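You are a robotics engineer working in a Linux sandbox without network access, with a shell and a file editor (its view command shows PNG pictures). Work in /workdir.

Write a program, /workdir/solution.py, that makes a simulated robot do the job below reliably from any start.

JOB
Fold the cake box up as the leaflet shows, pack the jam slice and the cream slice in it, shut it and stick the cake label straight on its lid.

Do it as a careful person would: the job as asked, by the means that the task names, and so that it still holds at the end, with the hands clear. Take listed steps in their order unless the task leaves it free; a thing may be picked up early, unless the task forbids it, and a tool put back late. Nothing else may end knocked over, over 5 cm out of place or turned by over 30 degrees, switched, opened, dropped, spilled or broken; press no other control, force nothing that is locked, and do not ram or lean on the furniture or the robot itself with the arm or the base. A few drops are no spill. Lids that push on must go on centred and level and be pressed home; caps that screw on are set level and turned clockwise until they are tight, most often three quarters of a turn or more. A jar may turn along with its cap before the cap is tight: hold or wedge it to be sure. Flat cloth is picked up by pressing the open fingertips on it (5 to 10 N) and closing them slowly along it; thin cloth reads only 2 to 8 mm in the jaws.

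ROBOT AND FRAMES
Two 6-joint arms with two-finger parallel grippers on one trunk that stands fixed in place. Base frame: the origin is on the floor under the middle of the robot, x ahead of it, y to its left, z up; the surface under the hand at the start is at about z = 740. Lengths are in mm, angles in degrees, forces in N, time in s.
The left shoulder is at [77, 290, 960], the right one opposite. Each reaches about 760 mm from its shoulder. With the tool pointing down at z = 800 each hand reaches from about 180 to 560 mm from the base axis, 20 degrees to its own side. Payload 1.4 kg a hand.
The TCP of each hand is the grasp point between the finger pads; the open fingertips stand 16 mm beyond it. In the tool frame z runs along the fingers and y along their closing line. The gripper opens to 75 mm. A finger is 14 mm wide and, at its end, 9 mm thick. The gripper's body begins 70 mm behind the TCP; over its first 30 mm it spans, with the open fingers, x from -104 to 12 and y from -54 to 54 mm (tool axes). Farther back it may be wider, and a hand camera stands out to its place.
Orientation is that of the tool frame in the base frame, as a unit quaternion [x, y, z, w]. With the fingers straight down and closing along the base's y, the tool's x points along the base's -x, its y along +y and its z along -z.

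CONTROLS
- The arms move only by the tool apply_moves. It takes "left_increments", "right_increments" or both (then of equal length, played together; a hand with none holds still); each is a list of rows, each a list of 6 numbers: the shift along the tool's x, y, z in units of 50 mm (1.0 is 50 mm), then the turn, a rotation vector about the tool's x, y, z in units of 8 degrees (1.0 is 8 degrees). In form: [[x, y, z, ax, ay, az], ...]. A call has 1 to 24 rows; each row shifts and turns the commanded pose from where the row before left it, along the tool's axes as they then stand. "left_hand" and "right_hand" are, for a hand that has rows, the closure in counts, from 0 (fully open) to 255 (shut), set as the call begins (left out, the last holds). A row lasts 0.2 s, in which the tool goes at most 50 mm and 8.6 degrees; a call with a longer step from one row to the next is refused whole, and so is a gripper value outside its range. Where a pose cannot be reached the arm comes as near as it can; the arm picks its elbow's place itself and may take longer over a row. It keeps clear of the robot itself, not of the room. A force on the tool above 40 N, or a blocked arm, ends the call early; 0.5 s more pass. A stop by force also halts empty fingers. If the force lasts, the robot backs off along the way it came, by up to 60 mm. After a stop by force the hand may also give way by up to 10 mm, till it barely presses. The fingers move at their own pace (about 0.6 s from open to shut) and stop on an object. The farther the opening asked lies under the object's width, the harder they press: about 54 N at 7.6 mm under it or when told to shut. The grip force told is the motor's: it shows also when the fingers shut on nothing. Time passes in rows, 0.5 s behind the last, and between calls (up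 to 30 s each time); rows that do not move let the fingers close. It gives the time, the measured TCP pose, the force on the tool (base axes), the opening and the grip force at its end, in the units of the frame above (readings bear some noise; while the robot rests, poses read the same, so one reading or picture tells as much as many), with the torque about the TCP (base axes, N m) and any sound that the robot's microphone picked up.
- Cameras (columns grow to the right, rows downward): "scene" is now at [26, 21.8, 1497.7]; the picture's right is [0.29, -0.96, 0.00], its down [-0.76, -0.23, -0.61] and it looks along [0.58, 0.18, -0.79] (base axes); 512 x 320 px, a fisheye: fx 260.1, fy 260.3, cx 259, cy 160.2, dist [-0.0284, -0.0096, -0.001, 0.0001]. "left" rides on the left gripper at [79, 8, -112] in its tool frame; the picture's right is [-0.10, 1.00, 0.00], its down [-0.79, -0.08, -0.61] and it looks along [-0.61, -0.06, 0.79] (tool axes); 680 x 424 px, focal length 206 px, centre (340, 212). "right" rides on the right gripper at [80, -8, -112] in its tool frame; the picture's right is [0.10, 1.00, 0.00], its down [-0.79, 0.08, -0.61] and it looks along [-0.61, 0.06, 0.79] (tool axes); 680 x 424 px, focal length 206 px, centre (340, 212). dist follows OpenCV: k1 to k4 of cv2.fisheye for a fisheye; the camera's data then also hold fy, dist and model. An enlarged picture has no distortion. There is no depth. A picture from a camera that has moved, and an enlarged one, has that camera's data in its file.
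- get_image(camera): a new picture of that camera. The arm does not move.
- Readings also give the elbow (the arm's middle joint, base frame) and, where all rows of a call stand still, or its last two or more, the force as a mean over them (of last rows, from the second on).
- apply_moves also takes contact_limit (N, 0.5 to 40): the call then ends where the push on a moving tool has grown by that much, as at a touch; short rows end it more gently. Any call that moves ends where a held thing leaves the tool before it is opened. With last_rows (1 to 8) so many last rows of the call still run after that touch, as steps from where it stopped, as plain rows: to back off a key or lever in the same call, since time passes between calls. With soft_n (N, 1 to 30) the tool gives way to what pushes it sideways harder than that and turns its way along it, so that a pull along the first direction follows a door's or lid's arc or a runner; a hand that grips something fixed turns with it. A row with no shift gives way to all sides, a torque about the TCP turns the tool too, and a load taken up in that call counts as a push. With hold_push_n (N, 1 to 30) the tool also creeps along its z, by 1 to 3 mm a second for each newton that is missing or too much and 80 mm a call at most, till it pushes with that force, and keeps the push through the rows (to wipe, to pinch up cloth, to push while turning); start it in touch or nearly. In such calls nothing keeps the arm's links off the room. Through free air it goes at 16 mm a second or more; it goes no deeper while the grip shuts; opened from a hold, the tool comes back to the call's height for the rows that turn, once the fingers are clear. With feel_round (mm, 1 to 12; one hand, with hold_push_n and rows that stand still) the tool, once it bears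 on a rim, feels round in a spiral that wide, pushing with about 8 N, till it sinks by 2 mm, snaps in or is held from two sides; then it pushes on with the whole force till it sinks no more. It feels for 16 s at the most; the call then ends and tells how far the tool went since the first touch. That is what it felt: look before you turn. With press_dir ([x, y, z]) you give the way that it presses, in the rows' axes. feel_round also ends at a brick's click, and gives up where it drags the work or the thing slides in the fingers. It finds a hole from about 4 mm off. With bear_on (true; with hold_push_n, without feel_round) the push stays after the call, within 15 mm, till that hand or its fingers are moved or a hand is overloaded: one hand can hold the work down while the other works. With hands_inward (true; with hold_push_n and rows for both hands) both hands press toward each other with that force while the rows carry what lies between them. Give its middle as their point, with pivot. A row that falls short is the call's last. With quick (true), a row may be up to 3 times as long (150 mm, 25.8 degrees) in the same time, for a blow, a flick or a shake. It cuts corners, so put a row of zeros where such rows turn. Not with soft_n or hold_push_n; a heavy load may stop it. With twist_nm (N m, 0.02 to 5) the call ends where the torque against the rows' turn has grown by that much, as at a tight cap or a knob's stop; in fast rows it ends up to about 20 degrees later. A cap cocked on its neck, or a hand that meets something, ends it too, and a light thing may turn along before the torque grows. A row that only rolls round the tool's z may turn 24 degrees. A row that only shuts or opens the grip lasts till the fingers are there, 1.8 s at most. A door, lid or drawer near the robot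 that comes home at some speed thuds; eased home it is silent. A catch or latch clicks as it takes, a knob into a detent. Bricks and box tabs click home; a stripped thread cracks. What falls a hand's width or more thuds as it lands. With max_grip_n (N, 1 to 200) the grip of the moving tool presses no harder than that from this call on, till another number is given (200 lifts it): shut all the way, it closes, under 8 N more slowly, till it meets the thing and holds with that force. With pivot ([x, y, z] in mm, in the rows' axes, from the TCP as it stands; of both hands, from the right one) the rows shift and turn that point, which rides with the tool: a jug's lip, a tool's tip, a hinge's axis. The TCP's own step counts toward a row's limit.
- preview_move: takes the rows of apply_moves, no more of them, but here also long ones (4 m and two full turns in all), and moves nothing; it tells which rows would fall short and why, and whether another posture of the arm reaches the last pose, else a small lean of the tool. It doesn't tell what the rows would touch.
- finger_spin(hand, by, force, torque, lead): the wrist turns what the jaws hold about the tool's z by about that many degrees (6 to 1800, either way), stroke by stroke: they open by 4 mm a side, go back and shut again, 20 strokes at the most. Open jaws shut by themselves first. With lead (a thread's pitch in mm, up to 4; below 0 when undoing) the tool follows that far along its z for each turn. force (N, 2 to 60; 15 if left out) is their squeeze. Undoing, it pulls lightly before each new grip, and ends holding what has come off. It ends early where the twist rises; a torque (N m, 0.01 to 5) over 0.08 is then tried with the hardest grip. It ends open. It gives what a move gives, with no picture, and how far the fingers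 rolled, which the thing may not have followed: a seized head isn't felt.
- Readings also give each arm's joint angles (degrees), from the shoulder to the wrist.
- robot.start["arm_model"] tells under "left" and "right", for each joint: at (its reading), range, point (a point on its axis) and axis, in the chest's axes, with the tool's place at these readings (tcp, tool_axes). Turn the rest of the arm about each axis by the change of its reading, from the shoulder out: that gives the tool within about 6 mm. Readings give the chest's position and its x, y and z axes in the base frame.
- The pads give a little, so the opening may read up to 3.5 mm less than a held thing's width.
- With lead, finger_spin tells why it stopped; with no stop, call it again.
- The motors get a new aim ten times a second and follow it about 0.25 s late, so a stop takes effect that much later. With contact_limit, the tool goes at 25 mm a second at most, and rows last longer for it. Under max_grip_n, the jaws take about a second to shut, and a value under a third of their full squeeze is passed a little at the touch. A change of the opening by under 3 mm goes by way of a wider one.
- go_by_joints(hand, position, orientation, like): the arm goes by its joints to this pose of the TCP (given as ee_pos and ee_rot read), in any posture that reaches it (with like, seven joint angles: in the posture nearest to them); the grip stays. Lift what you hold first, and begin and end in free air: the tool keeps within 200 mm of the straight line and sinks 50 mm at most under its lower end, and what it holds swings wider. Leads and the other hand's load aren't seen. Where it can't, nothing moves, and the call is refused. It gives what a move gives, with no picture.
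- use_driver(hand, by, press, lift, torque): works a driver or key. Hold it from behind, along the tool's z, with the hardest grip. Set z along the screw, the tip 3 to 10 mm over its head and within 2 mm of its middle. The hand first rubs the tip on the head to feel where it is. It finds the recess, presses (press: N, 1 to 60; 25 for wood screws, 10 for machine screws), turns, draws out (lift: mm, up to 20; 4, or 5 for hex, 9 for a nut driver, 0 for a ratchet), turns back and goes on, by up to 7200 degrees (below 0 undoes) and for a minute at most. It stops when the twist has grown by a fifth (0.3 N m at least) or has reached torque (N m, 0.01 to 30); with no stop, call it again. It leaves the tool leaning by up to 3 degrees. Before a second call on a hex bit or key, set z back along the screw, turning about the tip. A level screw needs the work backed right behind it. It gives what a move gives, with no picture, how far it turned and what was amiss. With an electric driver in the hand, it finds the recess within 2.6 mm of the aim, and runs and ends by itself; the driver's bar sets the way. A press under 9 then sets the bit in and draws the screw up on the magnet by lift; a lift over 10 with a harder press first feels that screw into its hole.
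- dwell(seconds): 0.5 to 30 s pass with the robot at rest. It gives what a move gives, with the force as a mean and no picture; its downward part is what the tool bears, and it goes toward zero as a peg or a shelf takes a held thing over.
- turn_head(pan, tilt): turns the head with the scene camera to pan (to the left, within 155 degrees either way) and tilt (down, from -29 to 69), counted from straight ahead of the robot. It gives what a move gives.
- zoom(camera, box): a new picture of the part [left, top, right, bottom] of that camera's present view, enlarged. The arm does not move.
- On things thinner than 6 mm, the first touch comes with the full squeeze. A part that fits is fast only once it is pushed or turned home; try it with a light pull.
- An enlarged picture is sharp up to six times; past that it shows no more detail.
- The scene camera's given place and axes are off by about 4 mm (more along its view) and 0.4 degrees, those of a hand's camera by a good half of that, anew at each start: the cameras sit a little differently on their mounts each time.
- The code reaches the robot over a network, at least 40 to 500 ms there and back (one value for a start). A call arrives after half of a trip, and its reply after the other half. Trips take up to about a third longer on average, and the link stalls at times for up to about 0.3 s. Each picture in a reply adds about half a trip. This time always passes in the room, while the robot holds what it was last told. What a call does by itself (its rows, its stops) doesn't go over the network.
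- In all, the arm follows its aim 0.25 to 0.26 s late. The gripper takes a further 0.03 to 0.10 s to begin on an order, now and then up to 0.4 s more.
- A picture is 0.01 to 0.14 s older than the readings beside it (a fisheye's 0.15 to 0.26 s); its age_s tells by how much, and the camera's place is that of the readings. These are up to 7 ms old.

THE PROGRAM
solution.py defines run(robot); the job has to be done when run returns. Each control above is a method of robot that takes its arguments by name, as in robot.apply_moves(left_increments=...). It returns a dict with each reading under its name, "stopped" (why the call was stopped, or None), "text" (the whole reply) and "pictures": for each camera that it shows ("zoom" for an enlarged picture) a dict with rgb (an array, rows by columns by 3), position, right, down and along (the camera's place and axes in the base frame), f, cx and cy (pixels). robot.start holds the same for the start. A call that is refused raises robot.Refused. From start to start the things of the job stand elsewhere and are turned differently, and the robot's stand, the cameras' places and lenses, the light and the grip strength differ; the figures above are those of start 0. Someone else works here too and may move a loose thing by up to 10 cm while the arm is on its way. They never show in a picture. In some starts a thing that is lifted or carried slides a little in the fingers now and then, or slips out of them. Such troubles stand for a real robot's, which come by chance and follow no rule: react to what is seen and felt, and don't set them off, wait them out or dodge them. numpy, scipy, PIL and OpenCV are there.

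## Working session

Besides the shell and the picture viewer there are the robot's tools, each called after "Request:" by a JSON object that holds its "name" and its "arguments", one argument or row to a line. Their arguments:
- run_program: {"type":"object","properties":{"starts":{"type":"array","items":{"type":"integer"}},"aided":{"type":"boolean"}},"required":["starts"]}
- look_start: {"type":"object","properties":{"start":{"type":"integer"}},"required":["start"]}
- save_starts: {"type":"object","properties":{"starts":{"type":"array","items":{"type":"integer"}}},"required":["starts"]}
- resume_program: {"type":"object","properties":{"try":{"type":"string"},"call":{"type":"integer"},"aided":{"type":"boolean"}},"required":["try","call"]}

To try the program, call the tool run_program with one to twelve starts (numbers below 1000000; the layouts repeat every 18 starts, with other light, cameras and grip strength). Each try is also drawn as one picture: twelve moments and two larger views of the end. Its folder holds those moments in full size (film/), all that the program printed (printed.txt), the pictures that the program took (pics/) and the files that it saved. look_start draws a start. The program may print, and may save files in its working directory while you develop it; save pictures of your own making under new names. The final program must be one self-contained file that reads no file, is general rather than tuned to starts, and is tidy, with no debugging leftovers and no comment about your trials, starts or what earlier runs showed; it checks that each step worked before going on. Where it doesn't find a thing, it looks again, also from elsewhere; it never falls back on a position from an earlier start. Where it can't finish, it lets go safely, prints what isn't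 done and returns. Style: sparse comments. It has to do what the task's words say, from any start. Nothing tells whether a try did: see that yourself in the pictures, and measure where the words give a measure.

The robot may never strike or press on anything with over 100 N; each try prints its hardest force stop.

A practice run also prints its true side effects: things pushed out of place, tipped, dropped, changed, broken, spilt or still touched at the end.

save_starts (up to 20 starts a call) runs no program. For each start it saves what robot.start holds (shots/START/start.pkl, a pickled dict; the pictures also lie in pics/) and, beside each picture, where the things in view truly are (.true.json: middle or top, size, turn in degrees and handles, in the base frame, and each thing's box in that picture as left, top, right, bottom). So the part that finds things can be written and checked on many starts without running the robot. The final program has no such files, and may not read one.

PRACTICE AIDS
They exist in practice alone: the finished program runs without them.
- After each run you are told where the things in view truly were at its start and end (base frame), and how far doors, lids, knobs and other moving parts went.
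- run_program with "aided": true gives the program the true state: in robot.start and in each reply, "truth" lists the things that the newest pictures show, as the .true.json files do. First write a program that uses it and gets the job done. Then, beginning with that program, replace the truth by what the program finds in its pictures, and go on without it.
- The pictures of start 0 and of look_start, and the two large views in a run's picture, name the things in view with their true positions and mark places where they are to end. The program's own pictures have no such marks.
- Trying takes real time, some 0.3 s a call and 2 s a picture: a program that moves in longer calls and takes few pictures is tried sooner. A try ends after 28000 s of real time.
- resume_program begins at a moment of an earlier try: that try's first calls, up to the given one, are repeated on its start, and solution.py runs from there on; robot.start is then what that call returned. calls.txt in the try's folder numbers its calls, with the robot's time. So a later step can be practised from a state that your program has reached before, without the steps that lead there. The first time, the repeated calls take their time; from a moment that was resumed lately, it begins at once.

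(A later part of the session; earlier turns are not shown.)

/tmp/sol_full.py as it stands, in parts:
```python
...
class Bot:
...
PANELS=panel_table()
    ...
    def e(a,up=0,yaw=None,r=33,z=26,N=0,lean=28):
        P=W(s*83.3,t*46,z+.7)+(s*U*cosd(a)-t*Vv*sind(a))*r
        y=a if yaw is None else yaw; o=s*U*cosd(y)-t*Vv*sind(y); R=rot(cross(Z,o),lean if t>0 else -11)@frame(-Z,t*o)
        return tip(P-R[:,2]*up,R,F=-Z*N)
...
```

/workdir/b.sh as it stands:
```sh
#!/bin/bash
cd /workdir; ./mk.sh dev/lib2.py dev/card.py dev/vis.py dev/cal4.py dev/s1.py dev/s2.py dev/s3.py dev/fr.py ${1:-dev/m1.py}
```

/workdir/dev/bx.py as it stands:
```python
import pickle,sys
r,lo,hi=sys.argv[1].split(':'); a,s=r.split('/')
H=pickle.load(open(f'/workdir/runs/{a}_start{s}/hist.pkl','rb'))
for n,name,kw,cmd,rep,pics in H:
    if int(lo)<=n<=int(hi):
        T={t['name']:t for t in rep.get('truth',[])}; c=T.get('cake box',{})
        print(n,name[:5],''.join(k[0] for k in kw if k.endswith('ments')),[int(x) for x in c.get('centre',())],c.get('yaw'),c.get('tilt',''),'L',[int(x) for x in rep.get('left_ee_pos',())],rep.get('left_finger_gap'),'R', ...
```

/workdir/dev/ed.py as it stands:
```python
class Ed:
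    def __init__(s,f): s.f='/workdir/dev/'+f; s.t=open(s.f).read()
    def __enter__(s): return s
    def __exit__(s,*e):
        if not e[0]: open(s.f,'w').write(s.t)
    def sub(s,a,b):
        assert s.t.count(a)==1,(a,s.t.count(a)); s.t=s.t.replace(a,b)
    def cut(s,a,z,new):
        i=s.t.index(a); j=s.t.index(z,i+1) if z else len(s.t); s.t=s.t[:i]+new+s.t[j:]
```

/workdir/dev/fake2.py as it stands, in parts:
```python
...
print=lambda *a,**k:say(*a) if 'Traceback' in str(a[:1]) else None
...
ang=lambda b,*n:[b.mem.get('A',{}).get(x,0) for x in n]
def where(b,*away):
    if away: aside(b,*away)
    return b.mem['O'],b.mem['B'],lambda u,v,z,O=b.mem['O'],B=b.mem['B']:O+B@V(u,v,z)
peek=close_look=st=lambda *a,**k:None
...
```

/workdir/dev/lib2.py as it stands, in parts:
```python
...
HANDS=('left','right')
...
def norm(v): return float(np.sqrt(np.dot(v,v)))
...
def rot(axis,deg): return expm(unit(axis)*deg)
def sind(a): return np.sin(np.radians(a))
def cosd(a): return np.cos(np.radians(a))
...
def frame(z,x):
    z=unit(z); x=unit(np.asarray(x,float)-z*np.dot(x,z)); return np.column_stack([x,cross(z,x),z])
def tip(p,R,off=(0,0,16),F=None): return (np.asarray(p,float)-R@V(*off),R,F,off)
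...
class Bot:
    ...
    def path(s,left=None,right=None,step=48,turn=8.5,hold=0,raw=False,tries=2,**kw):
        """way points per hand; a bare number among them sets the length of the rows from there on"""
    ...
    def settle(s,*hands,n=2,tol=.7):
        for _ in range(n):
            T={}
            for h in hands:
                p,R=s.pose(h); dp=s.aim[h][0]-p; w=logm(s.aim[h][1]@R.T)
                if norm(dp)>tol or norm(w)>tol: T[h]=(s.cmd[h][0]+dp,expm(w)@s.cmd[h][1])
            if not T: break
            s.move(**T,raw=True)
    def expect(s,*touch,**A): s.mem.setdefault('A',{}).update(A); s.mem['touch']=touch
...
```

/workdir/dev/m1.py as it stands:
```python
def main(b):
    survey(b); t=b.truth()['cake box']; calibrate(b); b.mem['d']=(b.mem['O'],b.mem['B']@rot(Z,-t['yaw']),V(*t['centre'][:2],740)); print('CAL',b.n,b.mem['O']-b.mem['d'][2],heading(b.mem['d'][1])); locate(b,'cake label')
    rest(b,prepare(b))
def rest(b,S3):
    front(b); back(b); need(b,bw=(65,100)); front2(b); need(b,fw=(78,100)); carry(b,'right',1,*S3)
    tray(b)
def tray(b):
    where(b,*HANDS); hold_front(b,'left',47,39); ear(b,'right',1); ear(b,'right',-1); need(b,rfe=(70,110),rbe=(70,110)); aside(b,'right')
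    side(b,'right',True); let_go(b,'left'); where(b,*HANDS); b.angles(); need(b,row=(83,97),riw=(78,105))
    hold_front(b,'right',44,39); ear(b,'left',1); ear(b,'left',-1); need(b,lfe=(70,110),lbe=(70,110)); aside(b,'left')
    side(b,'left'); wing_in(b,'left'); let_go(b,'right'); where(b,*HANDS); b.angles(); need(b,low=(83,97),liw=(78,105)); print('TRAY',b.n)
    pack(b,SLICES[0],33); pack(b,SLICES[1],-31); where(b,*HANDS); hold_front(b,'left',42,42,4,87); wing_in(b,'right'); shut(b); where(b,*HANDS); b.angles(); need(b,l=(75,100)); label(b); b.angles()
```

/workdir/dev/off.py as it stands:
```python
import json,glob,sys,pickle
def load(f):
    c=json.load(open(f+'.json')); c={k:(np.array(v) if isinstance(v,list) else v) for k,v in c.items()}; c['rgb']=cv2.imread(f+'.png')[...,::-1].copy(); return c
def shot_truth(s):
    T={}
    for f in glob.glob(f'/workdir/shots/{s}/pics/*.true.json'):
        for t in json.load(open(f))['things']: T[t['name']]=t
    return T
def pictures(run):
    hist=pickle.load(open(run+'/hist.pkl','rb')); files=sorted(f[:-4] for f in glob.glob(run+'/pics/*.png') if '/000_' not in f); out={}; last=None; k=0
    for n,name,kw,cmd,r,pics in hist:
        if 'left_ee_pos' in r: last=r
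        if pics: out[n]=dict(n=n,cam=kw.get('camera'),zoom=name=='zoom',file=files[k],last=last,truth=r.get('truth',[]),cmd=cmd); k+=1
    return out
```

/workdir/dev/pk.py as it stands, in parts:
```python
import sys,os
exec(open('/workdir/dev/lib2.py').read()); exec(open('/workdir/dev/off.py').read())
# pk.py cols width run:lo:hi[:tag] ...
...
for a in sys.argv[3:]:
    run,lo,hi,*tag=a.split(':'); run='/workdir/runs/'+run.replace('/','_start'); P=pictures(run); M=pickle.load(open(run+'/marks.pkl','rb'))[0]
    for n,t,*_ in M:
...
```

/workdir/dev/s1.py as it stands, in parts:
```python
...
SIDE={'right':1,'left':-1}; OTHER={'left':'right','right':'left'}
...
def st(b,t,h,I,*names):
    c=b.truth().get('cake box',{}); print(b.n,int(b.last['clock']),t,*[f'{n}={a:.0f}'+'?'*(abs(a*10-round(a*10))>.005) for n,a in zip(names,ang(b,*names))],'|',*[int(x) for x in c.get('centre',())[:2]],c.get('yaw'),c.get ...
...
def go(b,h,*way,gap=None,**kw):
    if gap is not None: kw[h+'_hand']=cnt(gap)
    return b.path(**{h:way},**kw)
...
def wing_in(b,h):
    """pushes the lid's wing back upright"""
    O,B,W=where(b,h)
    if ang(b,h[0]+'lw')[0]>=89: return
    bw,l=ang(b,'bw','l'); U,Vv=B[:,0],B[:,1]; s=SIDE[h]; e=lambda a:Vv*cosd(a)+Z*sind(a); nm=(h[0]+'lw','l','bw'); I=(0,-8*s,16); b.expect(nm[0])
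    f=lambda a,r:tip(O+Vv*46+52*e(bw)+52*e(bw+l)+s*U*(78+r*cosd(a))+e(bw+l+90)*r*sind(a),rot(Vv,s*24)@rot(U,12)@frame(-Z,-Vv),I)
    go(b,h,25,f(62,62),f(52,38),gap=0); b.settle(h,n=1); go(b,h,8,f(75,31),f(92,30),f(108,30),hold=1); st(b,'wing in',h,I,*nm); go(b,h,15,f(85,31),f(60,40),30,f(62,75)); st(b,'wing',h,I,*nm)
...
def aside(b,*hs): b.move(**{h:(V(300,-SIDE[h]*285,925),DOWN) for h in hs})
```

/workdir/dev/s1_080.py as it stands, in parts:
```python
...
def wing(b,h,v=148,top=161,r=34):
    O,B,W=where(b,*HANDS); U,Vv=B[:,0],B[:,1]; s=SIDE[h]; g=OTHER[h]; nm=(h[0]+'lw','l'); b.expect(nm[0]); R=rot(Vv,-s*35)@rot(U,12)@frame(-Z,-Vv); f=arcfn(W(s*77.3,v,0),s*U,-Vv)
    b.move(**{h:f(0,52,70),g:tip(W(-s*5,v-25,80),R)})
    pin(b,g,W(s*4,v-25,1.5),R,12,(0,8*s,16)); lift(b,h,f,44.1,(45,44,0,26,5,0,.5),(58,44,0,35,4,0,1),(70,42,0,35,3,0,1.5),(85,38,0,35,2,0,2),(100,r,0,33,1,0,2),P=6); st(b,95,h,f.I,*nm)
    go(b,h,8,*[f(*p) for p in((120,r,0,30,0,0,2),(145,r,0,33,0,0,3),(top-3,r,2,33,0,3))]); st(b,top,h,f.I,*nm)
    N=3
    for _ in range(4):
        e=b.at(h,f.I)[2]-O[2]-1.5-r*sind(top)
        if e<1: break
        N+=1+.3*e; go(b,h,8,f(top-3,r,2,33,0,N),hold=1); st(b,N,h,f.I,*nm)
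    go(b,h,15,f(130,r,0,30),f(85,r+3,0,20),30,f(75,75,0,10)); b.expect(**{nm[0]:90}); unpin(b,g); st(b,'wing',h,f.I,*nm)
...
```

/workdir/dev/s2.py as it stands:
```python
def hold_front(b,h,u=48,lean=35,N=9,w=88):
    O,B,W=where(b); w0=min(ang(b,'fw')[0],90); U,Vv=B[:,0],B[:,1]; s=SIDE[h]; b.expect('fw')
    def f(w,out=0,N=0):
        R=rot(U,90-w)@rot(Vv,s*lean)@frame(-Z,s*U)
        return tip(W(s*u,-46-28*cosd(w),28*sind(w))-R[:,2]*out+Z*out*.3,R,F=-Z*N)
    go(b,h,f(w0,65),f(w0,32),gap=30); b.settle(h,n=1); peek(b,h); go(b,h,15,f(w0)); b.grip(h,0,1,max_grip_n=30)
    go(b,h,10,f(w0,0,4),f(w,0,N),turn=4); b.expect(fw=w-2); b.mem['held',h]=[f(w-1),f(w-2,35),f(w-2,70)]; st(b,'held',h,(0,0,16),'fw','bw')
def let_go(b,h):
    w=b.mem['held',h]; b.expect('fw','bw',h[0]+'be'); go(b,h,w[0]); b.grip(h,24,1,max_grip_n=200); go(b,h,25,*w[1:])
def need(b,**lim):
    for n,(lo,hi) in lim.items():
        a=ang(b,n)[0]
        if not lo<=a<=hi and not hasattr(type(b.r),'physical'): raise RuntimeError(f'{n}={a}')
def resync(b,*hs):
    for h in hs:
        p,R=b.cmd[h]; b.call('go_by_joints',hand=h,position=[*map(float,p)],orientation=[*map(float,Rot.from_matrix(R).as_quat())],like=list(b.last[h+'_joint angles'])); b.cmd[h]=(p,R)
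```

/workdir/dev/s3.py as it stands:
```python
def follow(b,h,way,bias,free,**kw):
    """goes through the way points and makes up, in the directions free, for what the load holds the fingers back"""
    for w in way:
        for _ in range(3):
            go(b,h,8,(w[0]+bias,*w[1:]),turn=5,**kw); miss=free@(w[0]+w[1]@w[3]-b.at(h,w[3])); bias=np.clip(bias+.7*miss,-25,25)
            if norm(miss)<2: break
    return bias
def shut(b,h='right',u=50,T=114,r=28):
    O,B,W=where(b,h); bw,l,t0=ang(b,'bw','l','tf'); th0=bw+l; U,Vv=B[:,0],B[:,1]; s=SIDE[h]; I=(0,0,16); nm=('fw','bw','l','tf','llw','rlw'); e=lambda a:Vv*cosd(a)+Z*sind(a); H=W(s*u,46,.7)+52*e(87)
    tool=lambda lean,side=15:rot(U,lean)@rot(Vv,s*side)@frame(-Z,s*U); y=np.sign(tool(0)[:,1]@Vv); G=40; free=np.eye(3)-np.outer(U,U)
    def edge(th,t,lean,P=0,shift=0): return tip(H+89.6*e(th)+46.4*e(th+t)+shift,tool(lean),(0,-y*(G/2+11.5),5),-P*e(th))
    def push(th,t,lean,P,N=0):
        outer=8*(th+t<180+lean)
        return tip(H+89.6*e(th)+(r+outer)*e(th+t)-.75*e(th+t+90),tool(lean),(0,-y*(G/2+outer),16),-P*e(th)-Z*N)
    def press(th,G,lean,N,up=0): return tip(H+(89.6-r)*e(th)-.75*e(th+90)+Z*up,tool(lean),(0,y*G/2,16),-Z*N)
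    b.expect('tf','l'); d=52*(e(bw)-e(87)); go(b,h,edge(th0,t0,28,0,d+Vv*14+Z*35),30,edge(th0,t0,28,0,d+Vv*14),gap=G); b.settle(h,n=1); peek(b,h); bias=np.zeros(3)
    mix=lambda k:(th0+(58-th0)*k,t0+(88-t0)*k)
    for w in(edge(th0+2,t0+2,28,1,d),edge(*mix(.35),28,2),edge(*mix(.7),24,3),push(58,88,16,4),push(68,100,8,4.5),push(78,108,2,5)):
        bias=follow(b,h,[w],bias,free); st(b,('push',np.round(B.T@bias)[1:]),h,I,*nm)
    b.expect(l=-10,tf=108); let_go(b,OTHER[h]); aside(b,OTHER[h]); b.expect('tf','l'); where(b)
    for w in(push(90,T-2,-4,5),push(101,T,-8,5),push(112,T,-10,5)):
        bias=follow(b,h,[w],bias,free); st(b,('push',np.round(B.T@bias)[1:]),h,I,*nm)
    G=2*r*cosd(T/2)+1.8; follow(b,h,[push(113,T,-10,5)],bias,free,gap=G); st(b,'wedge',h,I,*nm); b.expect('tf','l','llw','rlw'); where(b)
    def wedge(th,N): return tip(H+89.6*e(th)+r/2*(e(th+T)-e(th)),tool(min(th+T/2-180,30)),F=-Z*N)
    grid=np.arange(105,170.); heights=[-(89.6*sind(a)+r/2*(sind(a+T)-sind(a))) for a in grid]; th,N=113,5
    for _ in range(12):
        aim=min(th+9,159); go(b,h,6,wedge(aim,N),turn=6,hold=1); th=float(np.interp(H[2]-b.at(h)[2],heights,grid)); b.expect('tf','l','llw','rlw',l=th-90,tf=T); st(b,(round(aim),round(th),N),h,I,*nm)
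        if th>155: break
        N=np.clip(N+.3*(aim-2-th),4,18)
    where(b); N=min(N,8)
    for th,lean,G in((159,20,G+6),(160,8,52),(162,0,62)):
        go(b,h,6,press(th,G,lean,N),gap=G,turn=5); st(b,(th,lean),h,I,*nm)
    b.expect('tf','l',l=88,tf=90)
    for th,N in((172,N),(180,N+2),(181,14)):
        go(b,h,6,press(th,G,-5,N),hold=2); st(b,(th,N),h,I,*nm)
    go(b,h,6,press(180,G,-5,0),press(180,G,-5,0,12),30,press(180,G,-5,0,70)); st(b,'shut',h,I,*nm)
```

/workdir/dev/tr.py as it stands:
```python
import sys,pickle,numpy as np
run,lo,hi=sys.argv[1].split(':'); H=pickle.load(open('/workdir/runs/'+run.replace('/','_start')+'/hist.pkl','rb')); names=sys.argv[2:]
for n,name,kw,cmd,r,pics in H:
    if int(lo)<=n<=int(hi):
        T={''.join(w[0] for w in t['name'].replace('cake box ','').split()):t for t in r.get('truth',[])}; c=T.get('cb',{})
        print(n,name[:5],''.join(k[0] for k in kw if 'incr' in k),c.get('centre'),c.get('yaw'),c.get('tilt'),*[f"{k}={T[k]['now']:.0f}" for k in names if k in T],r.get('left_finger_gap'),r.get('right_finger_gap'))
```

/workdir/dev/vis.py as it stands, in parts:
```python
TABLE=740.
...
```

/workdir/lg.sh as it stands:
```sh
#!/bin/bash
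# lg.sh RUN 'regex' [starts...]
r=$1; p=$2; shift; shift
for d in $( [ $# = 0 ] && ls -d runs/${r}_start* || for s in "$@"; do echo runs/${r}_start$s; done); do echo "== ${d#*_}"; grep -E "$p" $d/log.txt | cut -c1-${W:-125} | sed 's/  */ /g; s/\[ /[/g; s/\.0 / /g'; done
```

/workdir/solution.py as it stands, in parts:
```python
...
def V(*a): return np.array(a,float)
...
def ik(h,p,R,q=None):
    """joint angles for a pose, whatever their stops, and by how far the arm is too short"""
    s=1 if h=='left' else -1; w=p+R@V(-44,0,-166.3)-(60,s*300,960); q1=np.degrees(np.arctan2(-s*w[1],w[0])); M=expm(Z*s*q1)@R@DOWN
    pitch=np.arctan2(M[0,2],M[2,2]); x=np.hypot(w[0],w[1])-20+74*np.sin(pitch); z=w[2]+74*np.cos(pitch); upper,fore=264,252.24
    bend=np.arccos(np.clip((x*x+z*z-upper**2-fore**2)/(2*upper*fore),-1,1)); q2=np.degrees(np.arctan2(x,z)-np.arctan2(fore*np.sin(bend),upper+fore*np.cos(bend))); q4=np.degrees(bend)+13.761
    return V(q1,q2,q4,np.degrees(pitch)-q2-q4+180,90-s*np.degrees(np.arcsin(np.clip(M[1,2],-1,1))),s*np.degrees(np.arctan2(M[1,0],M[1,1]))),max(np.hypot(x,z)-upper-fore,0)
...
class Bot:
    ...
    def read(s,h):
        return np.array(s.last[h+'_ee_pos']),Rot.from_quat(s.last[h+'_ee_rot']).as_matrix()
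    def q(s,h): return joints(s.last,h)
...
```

View /workdir/runs/083_start9/film.png

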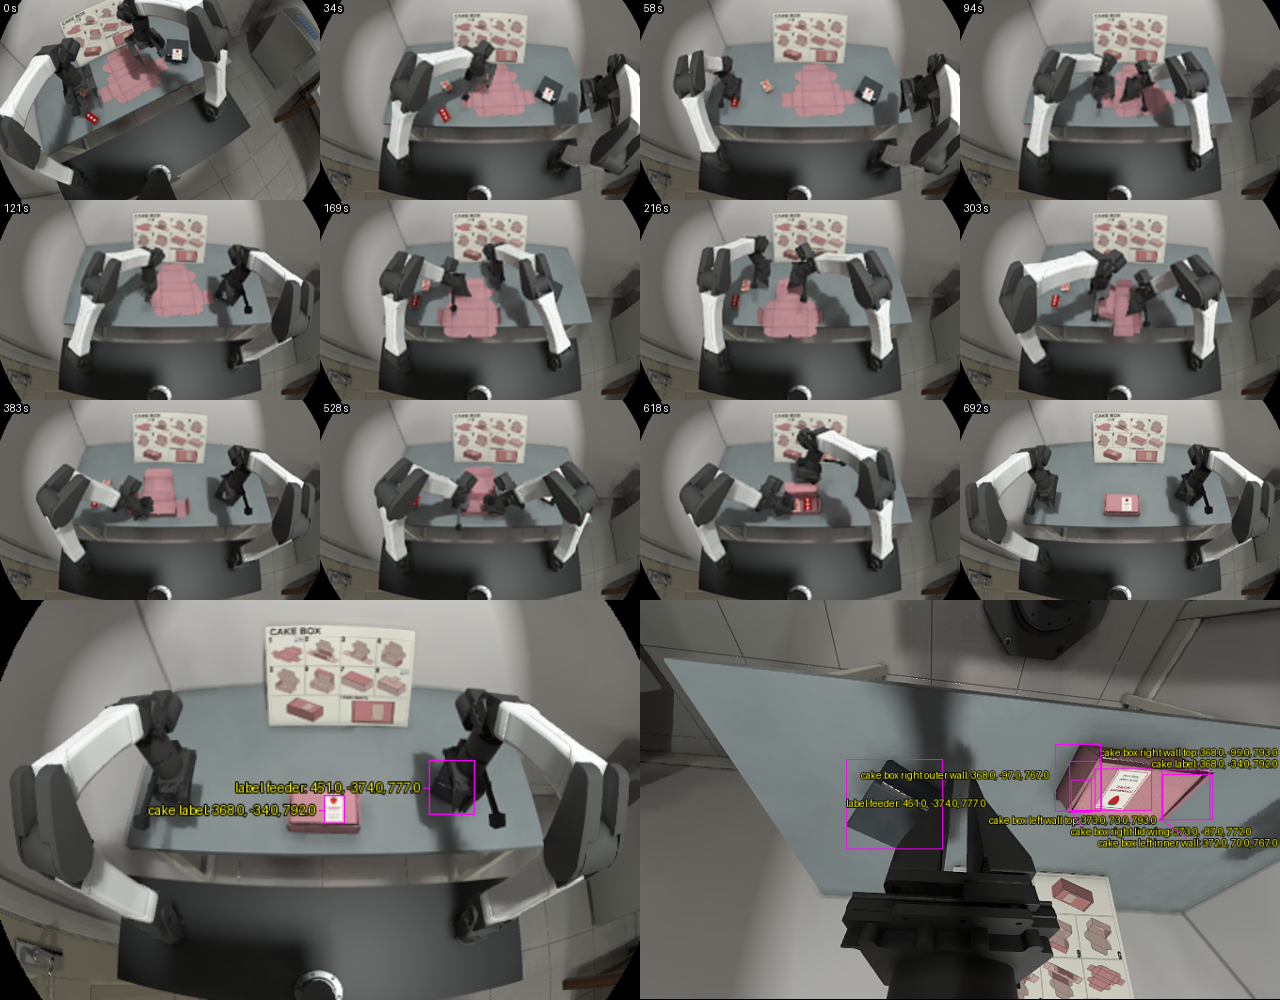

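```bash
cd /workdir; cp dev/s3.py dev/s3_083.py; cat > /tmp/e.py <<'EOF'
import sys; sys.path.insert(0,'dev')
from ed import Ed
with Ed('s3.py') as e:
    e.cut("def shut(",None,'''def shut(b,h='right',u=36):
    O,B,W=where(b,h); bw,l,t0=ang(b,'bw','l','tf'); th0=bw+l; U,Vv=B[:,0],B[:,1]; s=SIDE[h]; I=(0,0,16); nm=('fw','bw','l','tf','llw','rlw'); e=lambda a:Vv*cosd(a)+Z*sind(a); H=W(s*u,46,.7)+52*e(bw)
    tool=lambda lean:rot(U,lean)@rot(Vv,s*15)@frame(-Z,s*U); y=np.sign(tool(0)[:,1]@Vv); G=44; free=np.eye(3)-np.outer(U,U)
    def edge(th,t,lean,P=0,shift=0): return tip(H+89.6*e(th)+46.4*e(th+t)+shift,tool(lean),(0,-y*(G/2+11.5),6.5),-P*e(th))
    def push(th,t,lean,P,r=31):
        outer=8*(th+t<180+lean)
        return tip(H+89.6*e(th)+(r+outer)*e(th+t)-.75*e(th+t+90),tool(lean),(0,-y*(G/2+outer),16),-P*e(th))
    def wedge(th,t,lean,P,shift=0):
        far,near=max(th-90-lean,0),270+lean-th-t; r=G*cosd(far)/sind(far+near)
        return tip(H+89.6*e(th)+1.4*e(th+t/2-90)+r*e(th+t)+Vv*shift,tool(lean),(0,-y*G/2,16),-P*e(th)+e(th+90))
    def press(th,lean,N,up=0): return tip(H+62*e(th)-.75*e(th+90)+Z*up,tool(lean),(0,y*G/2,16),-Z*N)
    def steps(tag,*way,**kw):
        for w in way: bias[:]=follow(b,h,[w],bias,free,**kw); st(b,(tag,np.round(B.T@bias)[1:]),h,I,*nm)
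    b.expect('tf','l'); go(b,h,edge(th0,t0,28,0,Vv*14+Z*35),30,edge(th0,t0,28,0,Vv*14),gap=G); b.settle(h,n=1); peek(b,h); bias=np.zeros(3)
    steps('edge',edge(th0+2,t0,28,1),edge((th0+57)/2,(t0+63)/2,28,1.5),edge(55,67,24,2.5)); steps('push',push(66,85,15,3),push(74,101,6,3.5),push(80,110,-2,4))
    G=31; steps('wedge',wedge(85,112,-7,4.5),gap=G)
    b.expect(l=-3,tf=112); let_go(b,OTHER[h]); aside(b,OTHER[h]); b.expect('tf','l','llw','rlw'); where(b)
    G=30; steps('wedge',wedge(98,114,-10,4.5),wedge(112,115,-10,4),wedge(125,116,3,3,1),gap=G)
    G=28; steps('wedge',wedge(137,117,15,2.5,2),wedge(147,118,26,2,3),wedge(156,114,30,2,4),gap=G); b.expect('tf','l','llw','rlw',l=68,tf=105); where(b); H=H+Vv*4
    G=36; steps('press',press(160,20,2),gap=G); G=54; steps('press',press(163,8,2),gap=G); b.expect('tf','l',l=88,tf=90); G=62; steps('press',press(172,-5,3),press(180,-5,4),gap=G)
    go(b,h,6,*[(w[0]+bias,*w[1:]) for w in(press(180,-5,7),)*3]); st(b,'home',h,I,*nm)
    go(b,h,6,press(180,-5,0),press(180,-5,0,12),30,press(180,-5,0,70)); st(b,'shut',h,I,*nm)
''')
EOF
python3 /tmp/e.py; ./b.sh; python3 dev/fake2.py 0 tray & python3 dev/fake2.py 16 tray; wait; for s in 4 14 16; do echo == $s; awk '/packed/{c++} c>=2' runs/083_start$s/log.txt | cut -c1-130 | grep 'push\|wedge'|tail -7; done;  W=200 ./lg.sh 083 'stopped in|click'
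```

```text
side 1 | l>llw 0,up76,0,L512;
label 0 | P right feeder 0,0,fing,L657;
dry run done
side 1 | l>llw 0,up76,0,L512;
label 0 | P right feeder 0,0,fing,L657;
dry run done
== 4
430 631 ('push', array([17., 15.])) fw=87 bw=84 l=-11 tf=58 llw=99 rlw=100 | 398 49 -89.0  [ 51  94 156] [-1  3  1]
433 634 ('push', array([13.,  9.])) fw=86 bw=84 l=-2 tf=89 llw=99 rlw=100 | 398 49 -89.0  [ 50  76 147] [ 18 -23 -12]
436 636 ('push', array([14., -2.])) fw=86 bw=84 l=10 tf=88 llw=99 rlw=100 | 398 49 -89.0  [ 52  57 143] [ 20 -27 -19]
444 646 ('push', array([ 4., 22.])) fw=86 bw=84 l=42 tf=48 llw=99 rlw=100 | 429 49 -74.0  [ 54  47 128] [-5  7  5]
447 649 ('push', array([-5., 21.])) fw=86 bw=84 l=46 tf=48 llw=99 rlw=100 | 429 49 -74.0  [ 58  30 122] [ 6 -9 -2]
450 652 ('push', array([-15.,  19.])) fw=86 bw=84 l=52 tf=48 llw=99 rlw=100 | 427 49 -75.0  [ 57  18 114] [  7 -11  -2]
451 653 wedge fw=86 bw=84 l=52 tf=47 llw=99 rlw=100 | 420 48 -79.0  [ 57   9 113] [  7 -10  -2]
== 14
439 694 ('push', array([17., 12.])) fw=87 bw=85 l=-18 tf=79 llw=95 rlw=100 | 403 45 -90.0  [ 51  92 156] [ 3 -4 -3]
442 697 ('push', array([10., 14.])) fw=87 bw=85 l=-10 tf=104 llw=95 rlw=100 | 403 45 -90.0  [ 51  76 144] [ 17 -25 -11]
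445 701 ('push', array([9., 9.])) fw=87 bw=85 l=1 tf=109 llw=95 rlw=100 | 403 45 -90.0  [ 52  60 139] [ 3 -4 -4]
453 711 ('push', array([8., 8.])) fw=86 bw=85 l=24 tf=111 llw=95 rlw=100 | 404 45 -90.0 7 [ 50  42 129] [ 12 -16  -9]
456 714 ('push', array([-4., 20.])) fw=86 bw=85 l=35 tf=76 llw=95 rlw=100 | 432 44 -79.0  [ 53  33 122] [ 3 -5 -1]
459 717 ('push', array([-17.,  19.])) fw=86 bw=85 l=46 tf=66 llw=95 rlw=100 | 428 43 -81.0  [ 55  17 112] [  8 -14  -3]
460 719 wedge fw=86 bw=85 l=46 tf=66 llw=95 rlw=100 | 423 42 -84.0  [ 54  10 114] [ 12 -18  -4]
== 16
428 812 ('push', array([16.,  9.])) fw=86 bw=84 l=-15 tf=75 llw=98 rlw=100 | 420 5 -87.0  [ 50  93 157] [  7 -13  -8]
431 816 ('push', array([9., 9.])) fw=86 bw=84 l=-7 tf=104 llw=98 rlw=100 | 420 5 -87.0  [ 49  75 145] [ 5 -9 -5]
434 821 ('push', array([8., 2.])) fw=86 bw=84 l=5 tf=115 llw=98 rlw=100 | 420 5 -87.0  [ 50  59 140] [  7 -14 -10]
442 833 ('push', array([6., 6.])) fw=86 bw=84 l=48 tf=97 llw=98 rlw=100 | 424 5 -87.0 20 [ 50  44 126] [ 10 -20 -10]
445 837 ('push', array([-5., 20.])) fw=86 bw=84 l=38 tf=72 llw=98 rlw=100 | 450 7 -73.0  [ 51  33 122] [ 14 -30  -8]
448 841 ('push', array([-17.,  19.])) fw=86 bw=84 l=47 tf=68 llw=98 rlw=100 | 444 5 -77.0  [ 51  17 113] [-1  3  2]
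449 842 wedge fw=86 bw=84 l=48 tf=68 llw=98 rlw=100 | 440 4 -79.0  [ 52  12 114] [ 3 -6  0]
== start0
 [274] ['stopped in row 4 (right hand): the held thing left the tool; the commanded pose is now the measured one']
 [292] ['heard: click']
 [348] ['stopped in row 4 (left hand): the held thing left the tool; the commanded pose is now the measured one']
 [349] ['stopped in row 3 (left hand): the held thing left the tool; the commanded pose is now the measured one']
 [354] ['heard: click']
== start14
 [274] ['stopped in row 4 (right hand): the held thing left the tool; the commanded pose is now the measured one']
 [275] ['stopped in row 2 (right hand): the held thing left the tool; the commanded pose is now the measured one']
 [280] ['stopped in row 5 (right hand): the held thing left the tool; the commanded pose is now the measured one']
 [294] ['heard: click']
 [349] ['stopped in row 4 (left hand): the held thing left the tool; the commanded pose is now the measured one']
 [351] ['stopped in row 4 (left hand): the held thing left the tool; the commanded pose is now the measured one']
 [356] ['heard: click']
== start16
 [283] ['heard: click']
 [340] ['stopped in row 4 (left hand): the held thing left the tool; the commanded pose is now the measured one']
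 [342] ['stopped in row 3 (left hand): the held thing left the tool; the commanded pose is now the measured one']
 [346] ['heard: click']
== start2
 [273] ['stopped in row 4 (right hand): the held thing left the tool; the commanded pose is now the measured one']
 [292] ['heard: click']
 [348] ['stopped in row 4 (left hand): the held thing left the tool; the commanded pose is now the measured one']
 [349] ['stopped in row 2 (left hand): the held thing left the tool; the commanded pose is now the measured one']
 [351] ['stopped in row 3 (left hand): the held thing left the tool; the commanded pose is now the measured one']
 [354] ['heard: click']
== start4
 [267] ['stopped in row 4 (right hand): the held thing left the tool; the commanded pose is now the measured one']
 [282] ['stopped in row 3 (right hand): the held thing left the tool; the commanded pose is now the measured one']
 [286] ['heard: click']
 [342] ['stopped in row 3 (left hand): the held thing left the tool; the commanded pose is now the measured one']
 [345] ['stopped in row 4 (left hand): the held thing left the tool; the commanded pose is now the measured one']
 [348] ['heard: click']
== start9
 [276] ['stopped in row 4 (right hand): the held thing left the tool; the commanded pose is now the measured one']
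 [289] ['stopped in row 1 (right hand): the held thing left the tool; the commanded pose is now the measured one']
 [292] ['stopped in row 1 (left hand): the force on the tool passed its limit at 40 N (the readings are from after the stop); the commanded pose is now the measured one']
 [297] ['heard: click']
 [354] ['stopped in row 3 (left hand): the held thing left the tool; the commanded pose is now the measured one']
 [358] ['heard: click']
 [485] ['stopped in row 5 (right hand): the held thing left the tool; the commanded pose is now the measured one']
```

```bash
cd /workdir; cat > /tmp/t.py <<'EOF'
exec(open('solution.py').read())
U,Vv=-Y,X
for side in(15,28):
  for lean,v,z in((28,177,140),(15,100,160),(-2,66,138),(-7,42,130),(-10,5,115)):
    print('side',side,'lean',lean,end=': ')
    for x,y in((360,-40),(360,0),(380,-40),(380,0),(380,40),(400,0),(420,0),(420,-40)):
        R=rot(U,lean)@rot(Vv,side)@frame(-Z,U); p=V(x+v,y-36,740+z); q,e=ik('right',*tip(p,R)[:2]); print(f'{x},{y}: el{q[2]:.0f} J4 {q[3]:.0f} e{e:.0f}',end=' | ')
    print()
EOF
python3 /tmp/t.py; W=200 ./lg.sh 083 'carried|held fw'
```

```text
side 15 lean 28: 360,-40: el87 J4 28 e0 | 360,0: el79 J4 31 e0 | 380,-40: el80 J4 31 e0 | 380,0: el72 J4 34 e0 | 380,40: el61 J4 39 e0 | 400,0: el64 J4 37 e0 | 420,0: el55 J4 42 e0 | 420,-40: el65 J4 37 e0 | 
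side 15 lean 15: 360,-40: el87 J4 46 e0 | 360,0: el79 J4 48 e0 | 380,-40: el81 J4 48 e0 | 380,0: el73 J4 50 e0 | 380,40: el62 J4 54 e0 | 400,0: el66 J4 53 e0 | 420,0: el57 J4 57 e0 | 420,-40: el67 J4 53 e0 | 
side 15 lean -2: 360,-40: el76 J4 62 e0 | 360,0: el67 J4 65 e0 | 380,-40: el68 J4 65 e0 | 380,0: el59 J4 68 e0 | 380,40: el45 J4 74 e0 | 400,0: el49 J4 73 e0 | 420,0: el33 J4 81 e0 | 420,-40: el49 J4 74 e0 | 
side 15 lean -7: 360,-40: el78 J4 64 e0 | 360,0: el70 J4 66 e0 | 380,-40: el71 J4 68 e0 | 380,0: el62 J4 70 e0 | 380,40: el49 J4 75 e0 | 400,0: el52 J4 75 e0 | 420,0: el38 J4 81 e0 | 420,-40: el52 J4 76 e0 | 
side 15 lean -10: 360,-40: el88 J4 60 e0 | 360,0: el80 J4 62 e0 | 380,-40: el82 J4 63 e0 | 380,0: el74 J4 65 e0 | 380,40: el63 J4 68 e0 | 400,0: el66 J4 68 e0 | 420,0: el57 J4 73 e0 | 420,-40: el67 J4 70 e0 | 
side 28 lean 28: 360,-40: el95 J4 19 e0 | 360,0: el89 J4 20 e0 | 380,-40: el89 J4 22 e0 | 380,0: el83 J4 23 e0 | 380,40: el76 J4 25 e0 | 400,0: el76 J4 26 e0 | 420,0: el68 J4 30 e0 | 420,-40: el75 J4 28 e0 | 
side 28 lean 15: 360,-40: el96 J4 36 e0 | 360,0: el91 J4 36 e0 | 380,-40: el91 J4 38 e0 | 380,0: el85 J4 38 e0 | 380,40: el78 J4 40 e0 | 400,0: el79 J4 41 e0 | 420,0: el72 J4 44 e0 | 420,-40: el78 J4 43 e0 | 
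side 28 lean -2: 360,-40: el87 J4 52 e0 | 360,0: el81 J4 52 e0 | 380,-40: el80 J4 55 e0 | 380,0: el74 J4 55 e0 | 380,40: el66 J4 56 e0 | 400,0: el66 J4 59 e0 | 420,0: el57 J4 64 e0 | 420,-40: el64 J4 63 e0 | 
side 28 lean -7: 360,-40: el89 J4 54 e0 | 360,0: el83 J4 54 e0 | 380,-40: el82 J4 57 e0 | 380,0: el76 J4 57 e0 | 380,40: el69 J4 58 e0 | 400,0: el69 J4 61 e0 | 420,0: el60 J4 65 e0 | 420,-40: el66 J4 65 e0 | 
side 28 lean -10: 360,-40: el98 J4 50 e0 | 360,0: el93 J4 49 e0 | 380,-40: el92 J4 53 e0 | 380,0: el87 J4 52 e0 | 380,40: el80 J4 52 e0 | 400,0: el80 J4 55 e0 | 420,0: el73 J4 59 e0 | 420,-40: el79 J4 59 e0 | 
== start0
84 133 carried | 318 -12 -91 [143 2 81] [1 -5 1]
153 244 carried | 359 -67 -1 [138 2 82] [-12 -8 -2]
225 361 carried | 365 -11 -90 [143 -25 75] [-2 -1 3]
234 372 held fw=87 bw=76 | 368 -11 -90 [-50 -46 29] [3 6 -11]
286 451 ear held fw=86 bw=71? lbe=-9 llw=115 | 369 -7 -87 5 [-119 50 26] [0 -5 -3]
308 484 held fw=87 bw=86 | 372 -10 -87 [47 -49 26] [-1 5 -9]
418 632 held fw=87 bw=84 | 376 -11 -86 [-42 -46 30] [-1 -2 -7]
== start14
83 144 carried | 325 -5 -90 [-144 -1 81] [2 2 1]
153 262 carried | 385 -72 0 [133 -2 77] [-12 -7 -1]
225 384 carried | 386 50 -90 [142 -25 76] [1 -2 1]
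234 396 held fw=87 bw=72 | 388 50 -90 [-51 -46 28] [2 2 -11]
288 482 ear held fw=85 bw=72 lbe=-9 llw=110 | 389 53 -89 2 [-113 54 23] [0 -4 -1]
310 518 held fw=87 bw=86 | 394 50 -90 [47 -48 27] [-1 3 -10]
420 673 held fw=87 bw=85 | 404 46 -90 [-42 -42 32] [2 -2 -6]
== start16
75 153 carried | 336 61 -89 [-144 1 80] [1 -4 2]
147 295 carried | 395 -14 0 [121 3 77] [15 13 5]
219 441 carried | 391 13 -90 [140 -26 77] [-1 2 2]
228 456 held fw=87 bw=76 | 395 13 -90 [-50 -45 28] [1 2 -10]
279 554 ear held fw=87 bw=70? lbe=-10 llw=110 | 396 15 -88 3 [-115 53 23] [-2 -15 -1]
300 593 held fw=87 bw=86 | 407 12 -88 [45 -48 29] [-2 8 -11]
409 785 held fw=87 bw=84 | 421 5 -87 1 [-39 -44 31] [0 3 -4]
== start2
84 135 carried | 313 7 -90 [-142 -2 81] [1 2 1]
154 248 carried | 357 -56 -1 [136 0 78] [16 11 5]
225 362 carried | 362 -11 -89 [142 -24 76] [0 -3 2]
234 373 held fw=87 bw=75 | 363 -11 -89 [-48 -48 28] [1 5 -10]
286 451 ear held fw=86 bw=68? lbe=-12 llw=109 | 364 -8 -88 2 [-116 53 20] [1 0 0]
308 485 held fw=88 bw=86 | 373 -14 -86 [45 -48 28] [-1 1 -10]
418 630 held fw=88 bw=86 | 384 -18 -87 [-41 -46 29] [-1 -1 -4]
== start4
75 121 carried | 332 45 -89 [-142 -1 81] [3 5 2]
146 233 carried | 391 -26 0 [125 -4 80] [6 7 2]
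218 348 carried | 383 51 -89 [139 -29 78] [-2 4 1]
227 360 held fw=87 bw=72 | 387 52 -89 [-50 -46 26] [0 4 -10]
279 438 ear held fw=85 bw=72 lbe=-10 llw=110 | 389 54 -88 4 [-113 53 26] [0 0 -2]
302 470 held fw=87 bw=87 | 393 51 -89 [44 -48 27] [-1 3 -9]
412 612 held fw=89 bw=84 | 399 48 -89 2 [-42 -43 32] [2 1 -6]
== start9
85 125 carried | 316 48 -89 [-141 -2 81] [1 2 1]
156 231 carried | 359 -19 -1 [130 -2 77] [2 2 2]
228 342 carried | 364 2 -90 [141 -24 75] [2 -3 3]
237 352 held fw=88 bw=74 | 364 2 -90 [-51 -47 28] [4 6 -11]
290 428 ear held fw=85 bw=68? lbe=-11 llw=115 | 366 7 -86 4 [-116 51 25] [0 -3 -2]
313 461 held fw=88 bw=88 | 373 3 -88 [46 -49 25] [1 0 -8]
421 594 held fw=88 bw=85 | 379 -9 -88 [-41 -46 28] [-2 -5 -3]
```

```bash
cd /workdir; for s in 4 14 16; do echo == $s; awk '/packed/{c++} c>=2' runs/083_start$s/log.txt | cut -c1-130 | grep 'push\|wedge\|held'|head -5; done; python3 dev/tr.py 083/4:418:434 bw l tf; python3 dev/tr.py 083/9:426:440 bw l tf;  python3 dev/bx.py 083/4:418:434
```

```text
== 4
412 612 held fw=89 bw=84 | 399 48 -89.0 2 [-42 -43  32] [ 2  1 -6]
422 622 ('push', array([7., 6.])) fw=89 bw=84 l=-59 tf=54 llw=99 rlw=100 | 398 49 -89.0 2 [ 46 184 131] [-15  23   7]
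425 625 ('push', array([15., 12.])) fw=89 bw=84 l=-40 tf=54 llw=99 rlw=100 | 398 49 -89.0 2 [ 47 154 149] [-13  19   7]
428 628 ('push', array([19., 17.])) fw=89 bw=84 l=-26 tf=54 llw=99 rlw=100 | 398 49 -89.0 2 [ 50 119 161] [-5  7  3]
430 631 ('push', array([17., 15.])) fw=87 bw=84 l=-11 tf=58 llw=99 rlw=100 | 398 49 -89.0  [ 51  94 156] [-1  3  1]
== 14
420 673 held fw=87 bw=85 | 404 46 -90.0  [-42 -42  32] [ 2 -2 -6]
430 683 ('push', array([6., 7.])) fw=87 bw=85 l=-63 tf=46 llw=95? rlw=100 | 404 45 -90.0  [ 49 184 128] [  8 -12  -3]
433 687 ('push', array([10., 12.])) fw=87 bw=85 l=-48 tf=54 llw=95 rlw=100 | 404 45 -90.0  [ 52 156 151] [ 2 -4 -1]
436 690 ('push', array([10., 17.])) fw=87 bw=85 l=-35 tf=70 llw=95 rlw=100 | 403 45 -90.0  [ 50 120 155] [ 11 -16  -5]
439 694 ('push', array([17., 12.])) fw=87 bw=85 l=-18 tf=79 llw=95 rlw=100 | 403 45 -90.0  [ 51  92 156] [ 3 -4 -3]
== 16
409 785 held fw=87 bw=84 | 421 5 -87.0 1 [-39 -44  31] [ 0  3 -4]
419 799 ('push', array([3., 7.])) fw=87 bw=84 l=-61 tf=54 llw=98? rlw=100 | 421 5 -87.0 1 [ 50 186 129] [-3  4  2]
422 804 ('push', array([12., 11.])) fw=87 bw=84 l=-45 tf=52 llw=98 rlw=100 | 421 5 -87.0 1 [ 49 154 150] [0 0 0]
425 808 ('push', array([11., 17.])) fw=87 bw=84 l=-32 tf=64 llw=98 rlw=100 | 420 5 -87.0 1 [ 49 120 156] [  8 -16  -4]
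428 812 ('push', array([16.,  9.])) fw=86 bw=84 l=-15 tf=75 llw=98 rlw=100 | 420 5 -87.0  [ 50  93 157] [  7 -13  -8]
418 apply r [399.0, 48.0, 743.0] -89.0 2 bw=84 l=-64 tf=45 1.5 39.8
419 get_i  [399.0, 48.0, 743.0] -89.0 2 bw=84 l=-64 tf=45 None None
420 apply r [398.0, 48.0, 743.0] -89.0 2 bw=84 l=-65 tf=65 1.5 39.5
421 apply r [398.0, 48.0, 743.0] -89.0 2 bw=84 l=-62 tf=60 1.5 39.5
422 apply r [398.0, 49.0, 743.0] -89.0 2 bw=84 l=-59 tf=54 1.5 39.5
423 apply r [398.0, 49.0, 743.0] -89.0 2 bw=84 l=-43 tf=66 1.5 39.5
424 apply r [398.0, 49.0, 743.0] -89.0 2 bw=84 l=-40 tf=55 1.5 39.5
425 apply r [398.0, 49.0, 743.0] -89.0 2 bw=84 l=-40 tf=54 1.5 39.5
426 apply r [398.0, 49.0, 743.0] -89.0 2 bw=84 l=-26 tf=60 1.5 39.6
427 apply r [398.0, 49.0, 743.0] -89.0 2 bw=84 l=-24 tf=56 1.5 39.6
428 apply r [398.0, 49.0, 743.0] -89.0 2 bw=84 l=-26 tf=54 1.5 39.9
429 apply r [398.0, 49.0, 742.0] -89.0 2 bw=84 l=-14 tf=58 1.5 39.5
430 apply r [398.0, 49.0, 741.0] -89.0 0 bw=84 l=-11 tf=58 1.5 39.5
431 apply r [398.0, 49.0, 741.0] -89.0 0 bw=84 l=-2 tf=66 1.5 39.5
432 apply r [398.0, 49.0, 741.0] -89.0 0 bw=84 l=-2 tf=85 1.5 39.5
433 apply r [398.0, 49.0, 741.0] -89.0 0 bw=84 l=-2 tf=89 1.5 39.5
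434 apply r [398.0, 49.0, 741.0] -89.0 0 bw=84 l=8 tf=86 1.5 39.7
426 apply r [379.0, -9.0, 741.0] -88.0 0 bw=85 l=-63 tf=44 1.6 39.5
427 apply r [379.0, -9.0, 741.0] -88.0 0 bw=85 l=-63 tf=44 1.6 39.5
428 get_i  [379.0, -9.0, 741.0] -88.0 0 bw=85 l=-63 tf=44 None None
429 apply r [379.0, -9.0, 741.0] -88.0 0 bw=85 l=-61 tf=56 1.6 39.5
430 apply r [379.0, -9.0, 741.0] -88.0 0 bw=85 l=-60 tf=56 1.6 39.5
431 apply r [379.0, -9.0, 741.0] -88.0 0 bw=85 l=-57 tf=49 1.6 39.7
432 apply r [379.0, -9.0, 741.0] -88.0 0 bw=85 l=-47 tf=63 1.6 39.8
433 apply r [379.0, -9.0, 741.0] -88.0 0 bw=85 l=-46 tf=62 1.6 39.8
434 apply r [379.0, -9.0, 741.0] -88.0 0 bw=85 l=-43 tf=54 1.6 39.7
435 apply r [378.0, -9.0, 741.0] -88.0 0 bw=85 l=-32 tf=66 1.6 39.7
436 apply r [378.0, -9.0, 741.0] -88.0 0 bw=85 l=-32 tf=66 1.6 39.7
437 apply r [378.0, -9.0, 741.0] -88.0 0 bw=85 l=-30 tf=64 1.6 39.7
438 apply r [378.0, -9.0, 741.0] -88.0 0 bw=85 l=-14 tf=68 1.6 39.7
439 apply r [378.0, -9.0, 741.0] -88.0 0 bw=85 l=-15 tf=77 1.6 39.7
440 apply r [378.0, -9.0, 741.0] -88.0 0 bw=85 l=-16 tf=79 1.6 39.7
418 apply r [399, 48, 743] -89.0 2 L [349, 103, 784] 1.5 R [595, 7, 888] 39.8 
419 get_i  [399, 48, 743] -89.0 2 L [] None R [] None 
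420 apply r [398, 48, 743] -89.0 2 L [349, 103, 784] 1.5 R [575, 7, 886] 39.5 
421 apply r [398, 48, 743] -89.0 2 L [349, 103, 784] 1.5 R [575, 6, 890] 39.5 
422 apply r [398, 49, 743] -89.0 2 L [349, 103, 784] 1.5 R [576, 7, 893] 39.5 
423 apply r [398, 49, 743] -89.0 2 L [349, 103, 784] 1.5 R [543, 6, 904] 39.5 
424 apply r [398, 49, 743] -89.0 2 L [349, 103, 784] 1.5 R [545, 6, 912] 39.5 
425 apply r [398, 49, 743] -89.0 2 L [349, 103, 784] 1.5 R [547, 5, 911] 39.5 
426 apply r [398, 49, 743] -89.0 2 L [349, 103, 784] 1.5 R [514, 3, 912] 39.6 
427 apply r [398, 49, 743] -89.0 2 L [349, 103, 784] 1.5 R [511, 2, 915] 39.6 
428 apply r [398, 49, 743] -89.0 2 L [349, 103, 784] 1.5 R [513, 3, 923] 39.9 
429 apply r [398, 49, 742] -89.0 2 L [349, 103, 784] 1.5 R [492, 1, 919] 39.5 
430 apply r [398, 49, 741] -89.0 0 L [349, 103, 784] 1.5 R [491, 2, 917] 39.5 
431 apply r [398, 49, 741] -89.0 0 L [349, 103, 784] 1.5 R [477, 2, 912] 39.5 
432 apply r [398, 49, 741] -89.0 0 L [349, 103, 784] 1.5 R [476, 2, 909] 39.5 
433 apply r [398, 49, 741] -89.0 0 L [349, 103, 784] 1.5 R [475, 3, 907] 39.5 
434 apply r [398, 49, 741] -89.0 0 L [349, 103, 784] 1.5 R [462, 1, 903] 39.7 
```

```bash
cd /workdir; cat > /tmp/e.py <<'EOF'
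import sys; sys.path.insert(0,'dev')
from ed import Ed
with Ed('s3.py') as e:
    e.sub("for _ in range(3):","for _ in range(4):"); e.sub("bias+.7*miss","bias+.8*miss"); e.sub("norm(miss)<2","norm(miss)<1.6")
    e.sub("(0,-y*(G/2+11.5),6.5)","(7.5,-y*(G/2+11),7)"); e.sub("P,r=31)","P,r=29)"); e.sub("(0,-y*(G/2+outer),16)","(7.5,-y*(G/2+outer),16)"); e.sub("(0,-y*G/2,16),-P*e(th)+e(th+90)","(7.5,-y*G/2,16),-P*e(th)+e(th+90)"); e.sub("(0,y*G/2,16),-Z*N","(7.5,y*G/2,16),-Z*N")
    e.cut("    b.expect('tf','l'); go(b,h,edge","    G=36; steps",'''    b.expect('tf','l'); go(b,h,edge(th0,t0,28,0,Vv*20+Z*35),30,edge(th0,t0,28,0,Vv*20-Z*4),gap=G); bias=np.zeros(3); steps('near',edge(th0,t0,28,0,Vv*8)); peek(b,h)
    steps('edge',edge(th0+3,t0+2,28,1),edge((th0+55)/2,(t0+70)/2,28,1.5),edge(53,71,24,2.5)); steps('push',push(64,87,15,3),push(73,101,6,3.5),push(80,110,-2,4))
    G=28; steps('wedge',wedge(85,112,-7,4.5),gap=G)
    b.expect(l=-3,tf=112); let_go(b,OTHER[h]); aside(b,OTHER[h]); b.expect('tf','l','llw','rlw'); where(b)
    steps('wedge',wedge(98,114,-8,4.5),wedge(112,116,-3,4),wedge(125,117,10,3,1),wedge(137,118,22,2.5,2),wedge(147,118,30,2,3),wedge(156,114,30,2,4)); b.expect('tf','l','llw','rlw',l=68,tf=105); where(b); H=H+Vv*4
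''')
with Ed('s2.py') as e:
    e.sub("N=9,w=88):","N=9,w=88,to=None):")
    e.sub("""    go(b,h,10,f(w0,0,4)""","""    if to is not None: O+=to-O; b.expect(*PANELS); go(b,h,20,f(w0)); b.settle(h); b.expect('fw')
    go(b,h,10,f(w0,0,4)""")
with Ed('m1.py') as e:
    e.sub("where(b,*HANDS); hold_front(b,'left',42,42,4,87); wing_in(b,'right'); shut(b);","O=where(b,*HANDS)[0]; h='left' if O[1]>15 else 'right'; wing_in(b,'right'); aside(b,'right'); hold_front(b,OTHER[h],42,42,4,87,V(max(350,b.mem['table']['edge']+60),O[1],TABLE)); shut(b,h);")
EOF
python3 /tmp/e.py; ./b.sh; python3 dev/fake2.py 4 tray & cat > dev/wh.py <<'EOF'
# montage of the scene pictures taken by where(): python3 dev/wh.py RUN/START cols width first last
import sys,pickle,cv2,numpy as np
exec(open('/workdir/dev/off.py').read())
r,s=sys.argv[1].split('/'); run=f'/workdir/runs/{r}_start{s}'; P=pictures(run); marks=[m for m in pickle.load(open(run+'/marks.pkl','rb'))[0] if not m[1].startswith('peek')]
cols,w,a,z=map(int,sys.argv[2:6]); T=[]
for m in marks[a:z]:
    im=cv2.imread(P[m[0]]['file']+'.png'); sh=im.shape; im=cv2.resize(im,(w,w),interpolation=cv2.INTER_AREA); cv2.putText(im,f'{m[0]} {m[1]}',(4,16),0,.5,(0,255,255),1); T.append(im)
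while len(T)%cols: T.append(T[0]*0)
print(len(marks),sh); cv2.imwrite('/workdir/pics/m.png',np.vstack([np.hstack(T[i:i+cols]) for i in range(0,len(T),cols)]))
EOF
python3 dev/wh.py 083/9 6 300 0 36; wait
```

```text
38 (512, 512, 3)
side 1 | l>llw 0,up76,0,L512;
label 0 | P right feeder 0,0,fing,L657; right LEAN -2,L663;
dry run done
```

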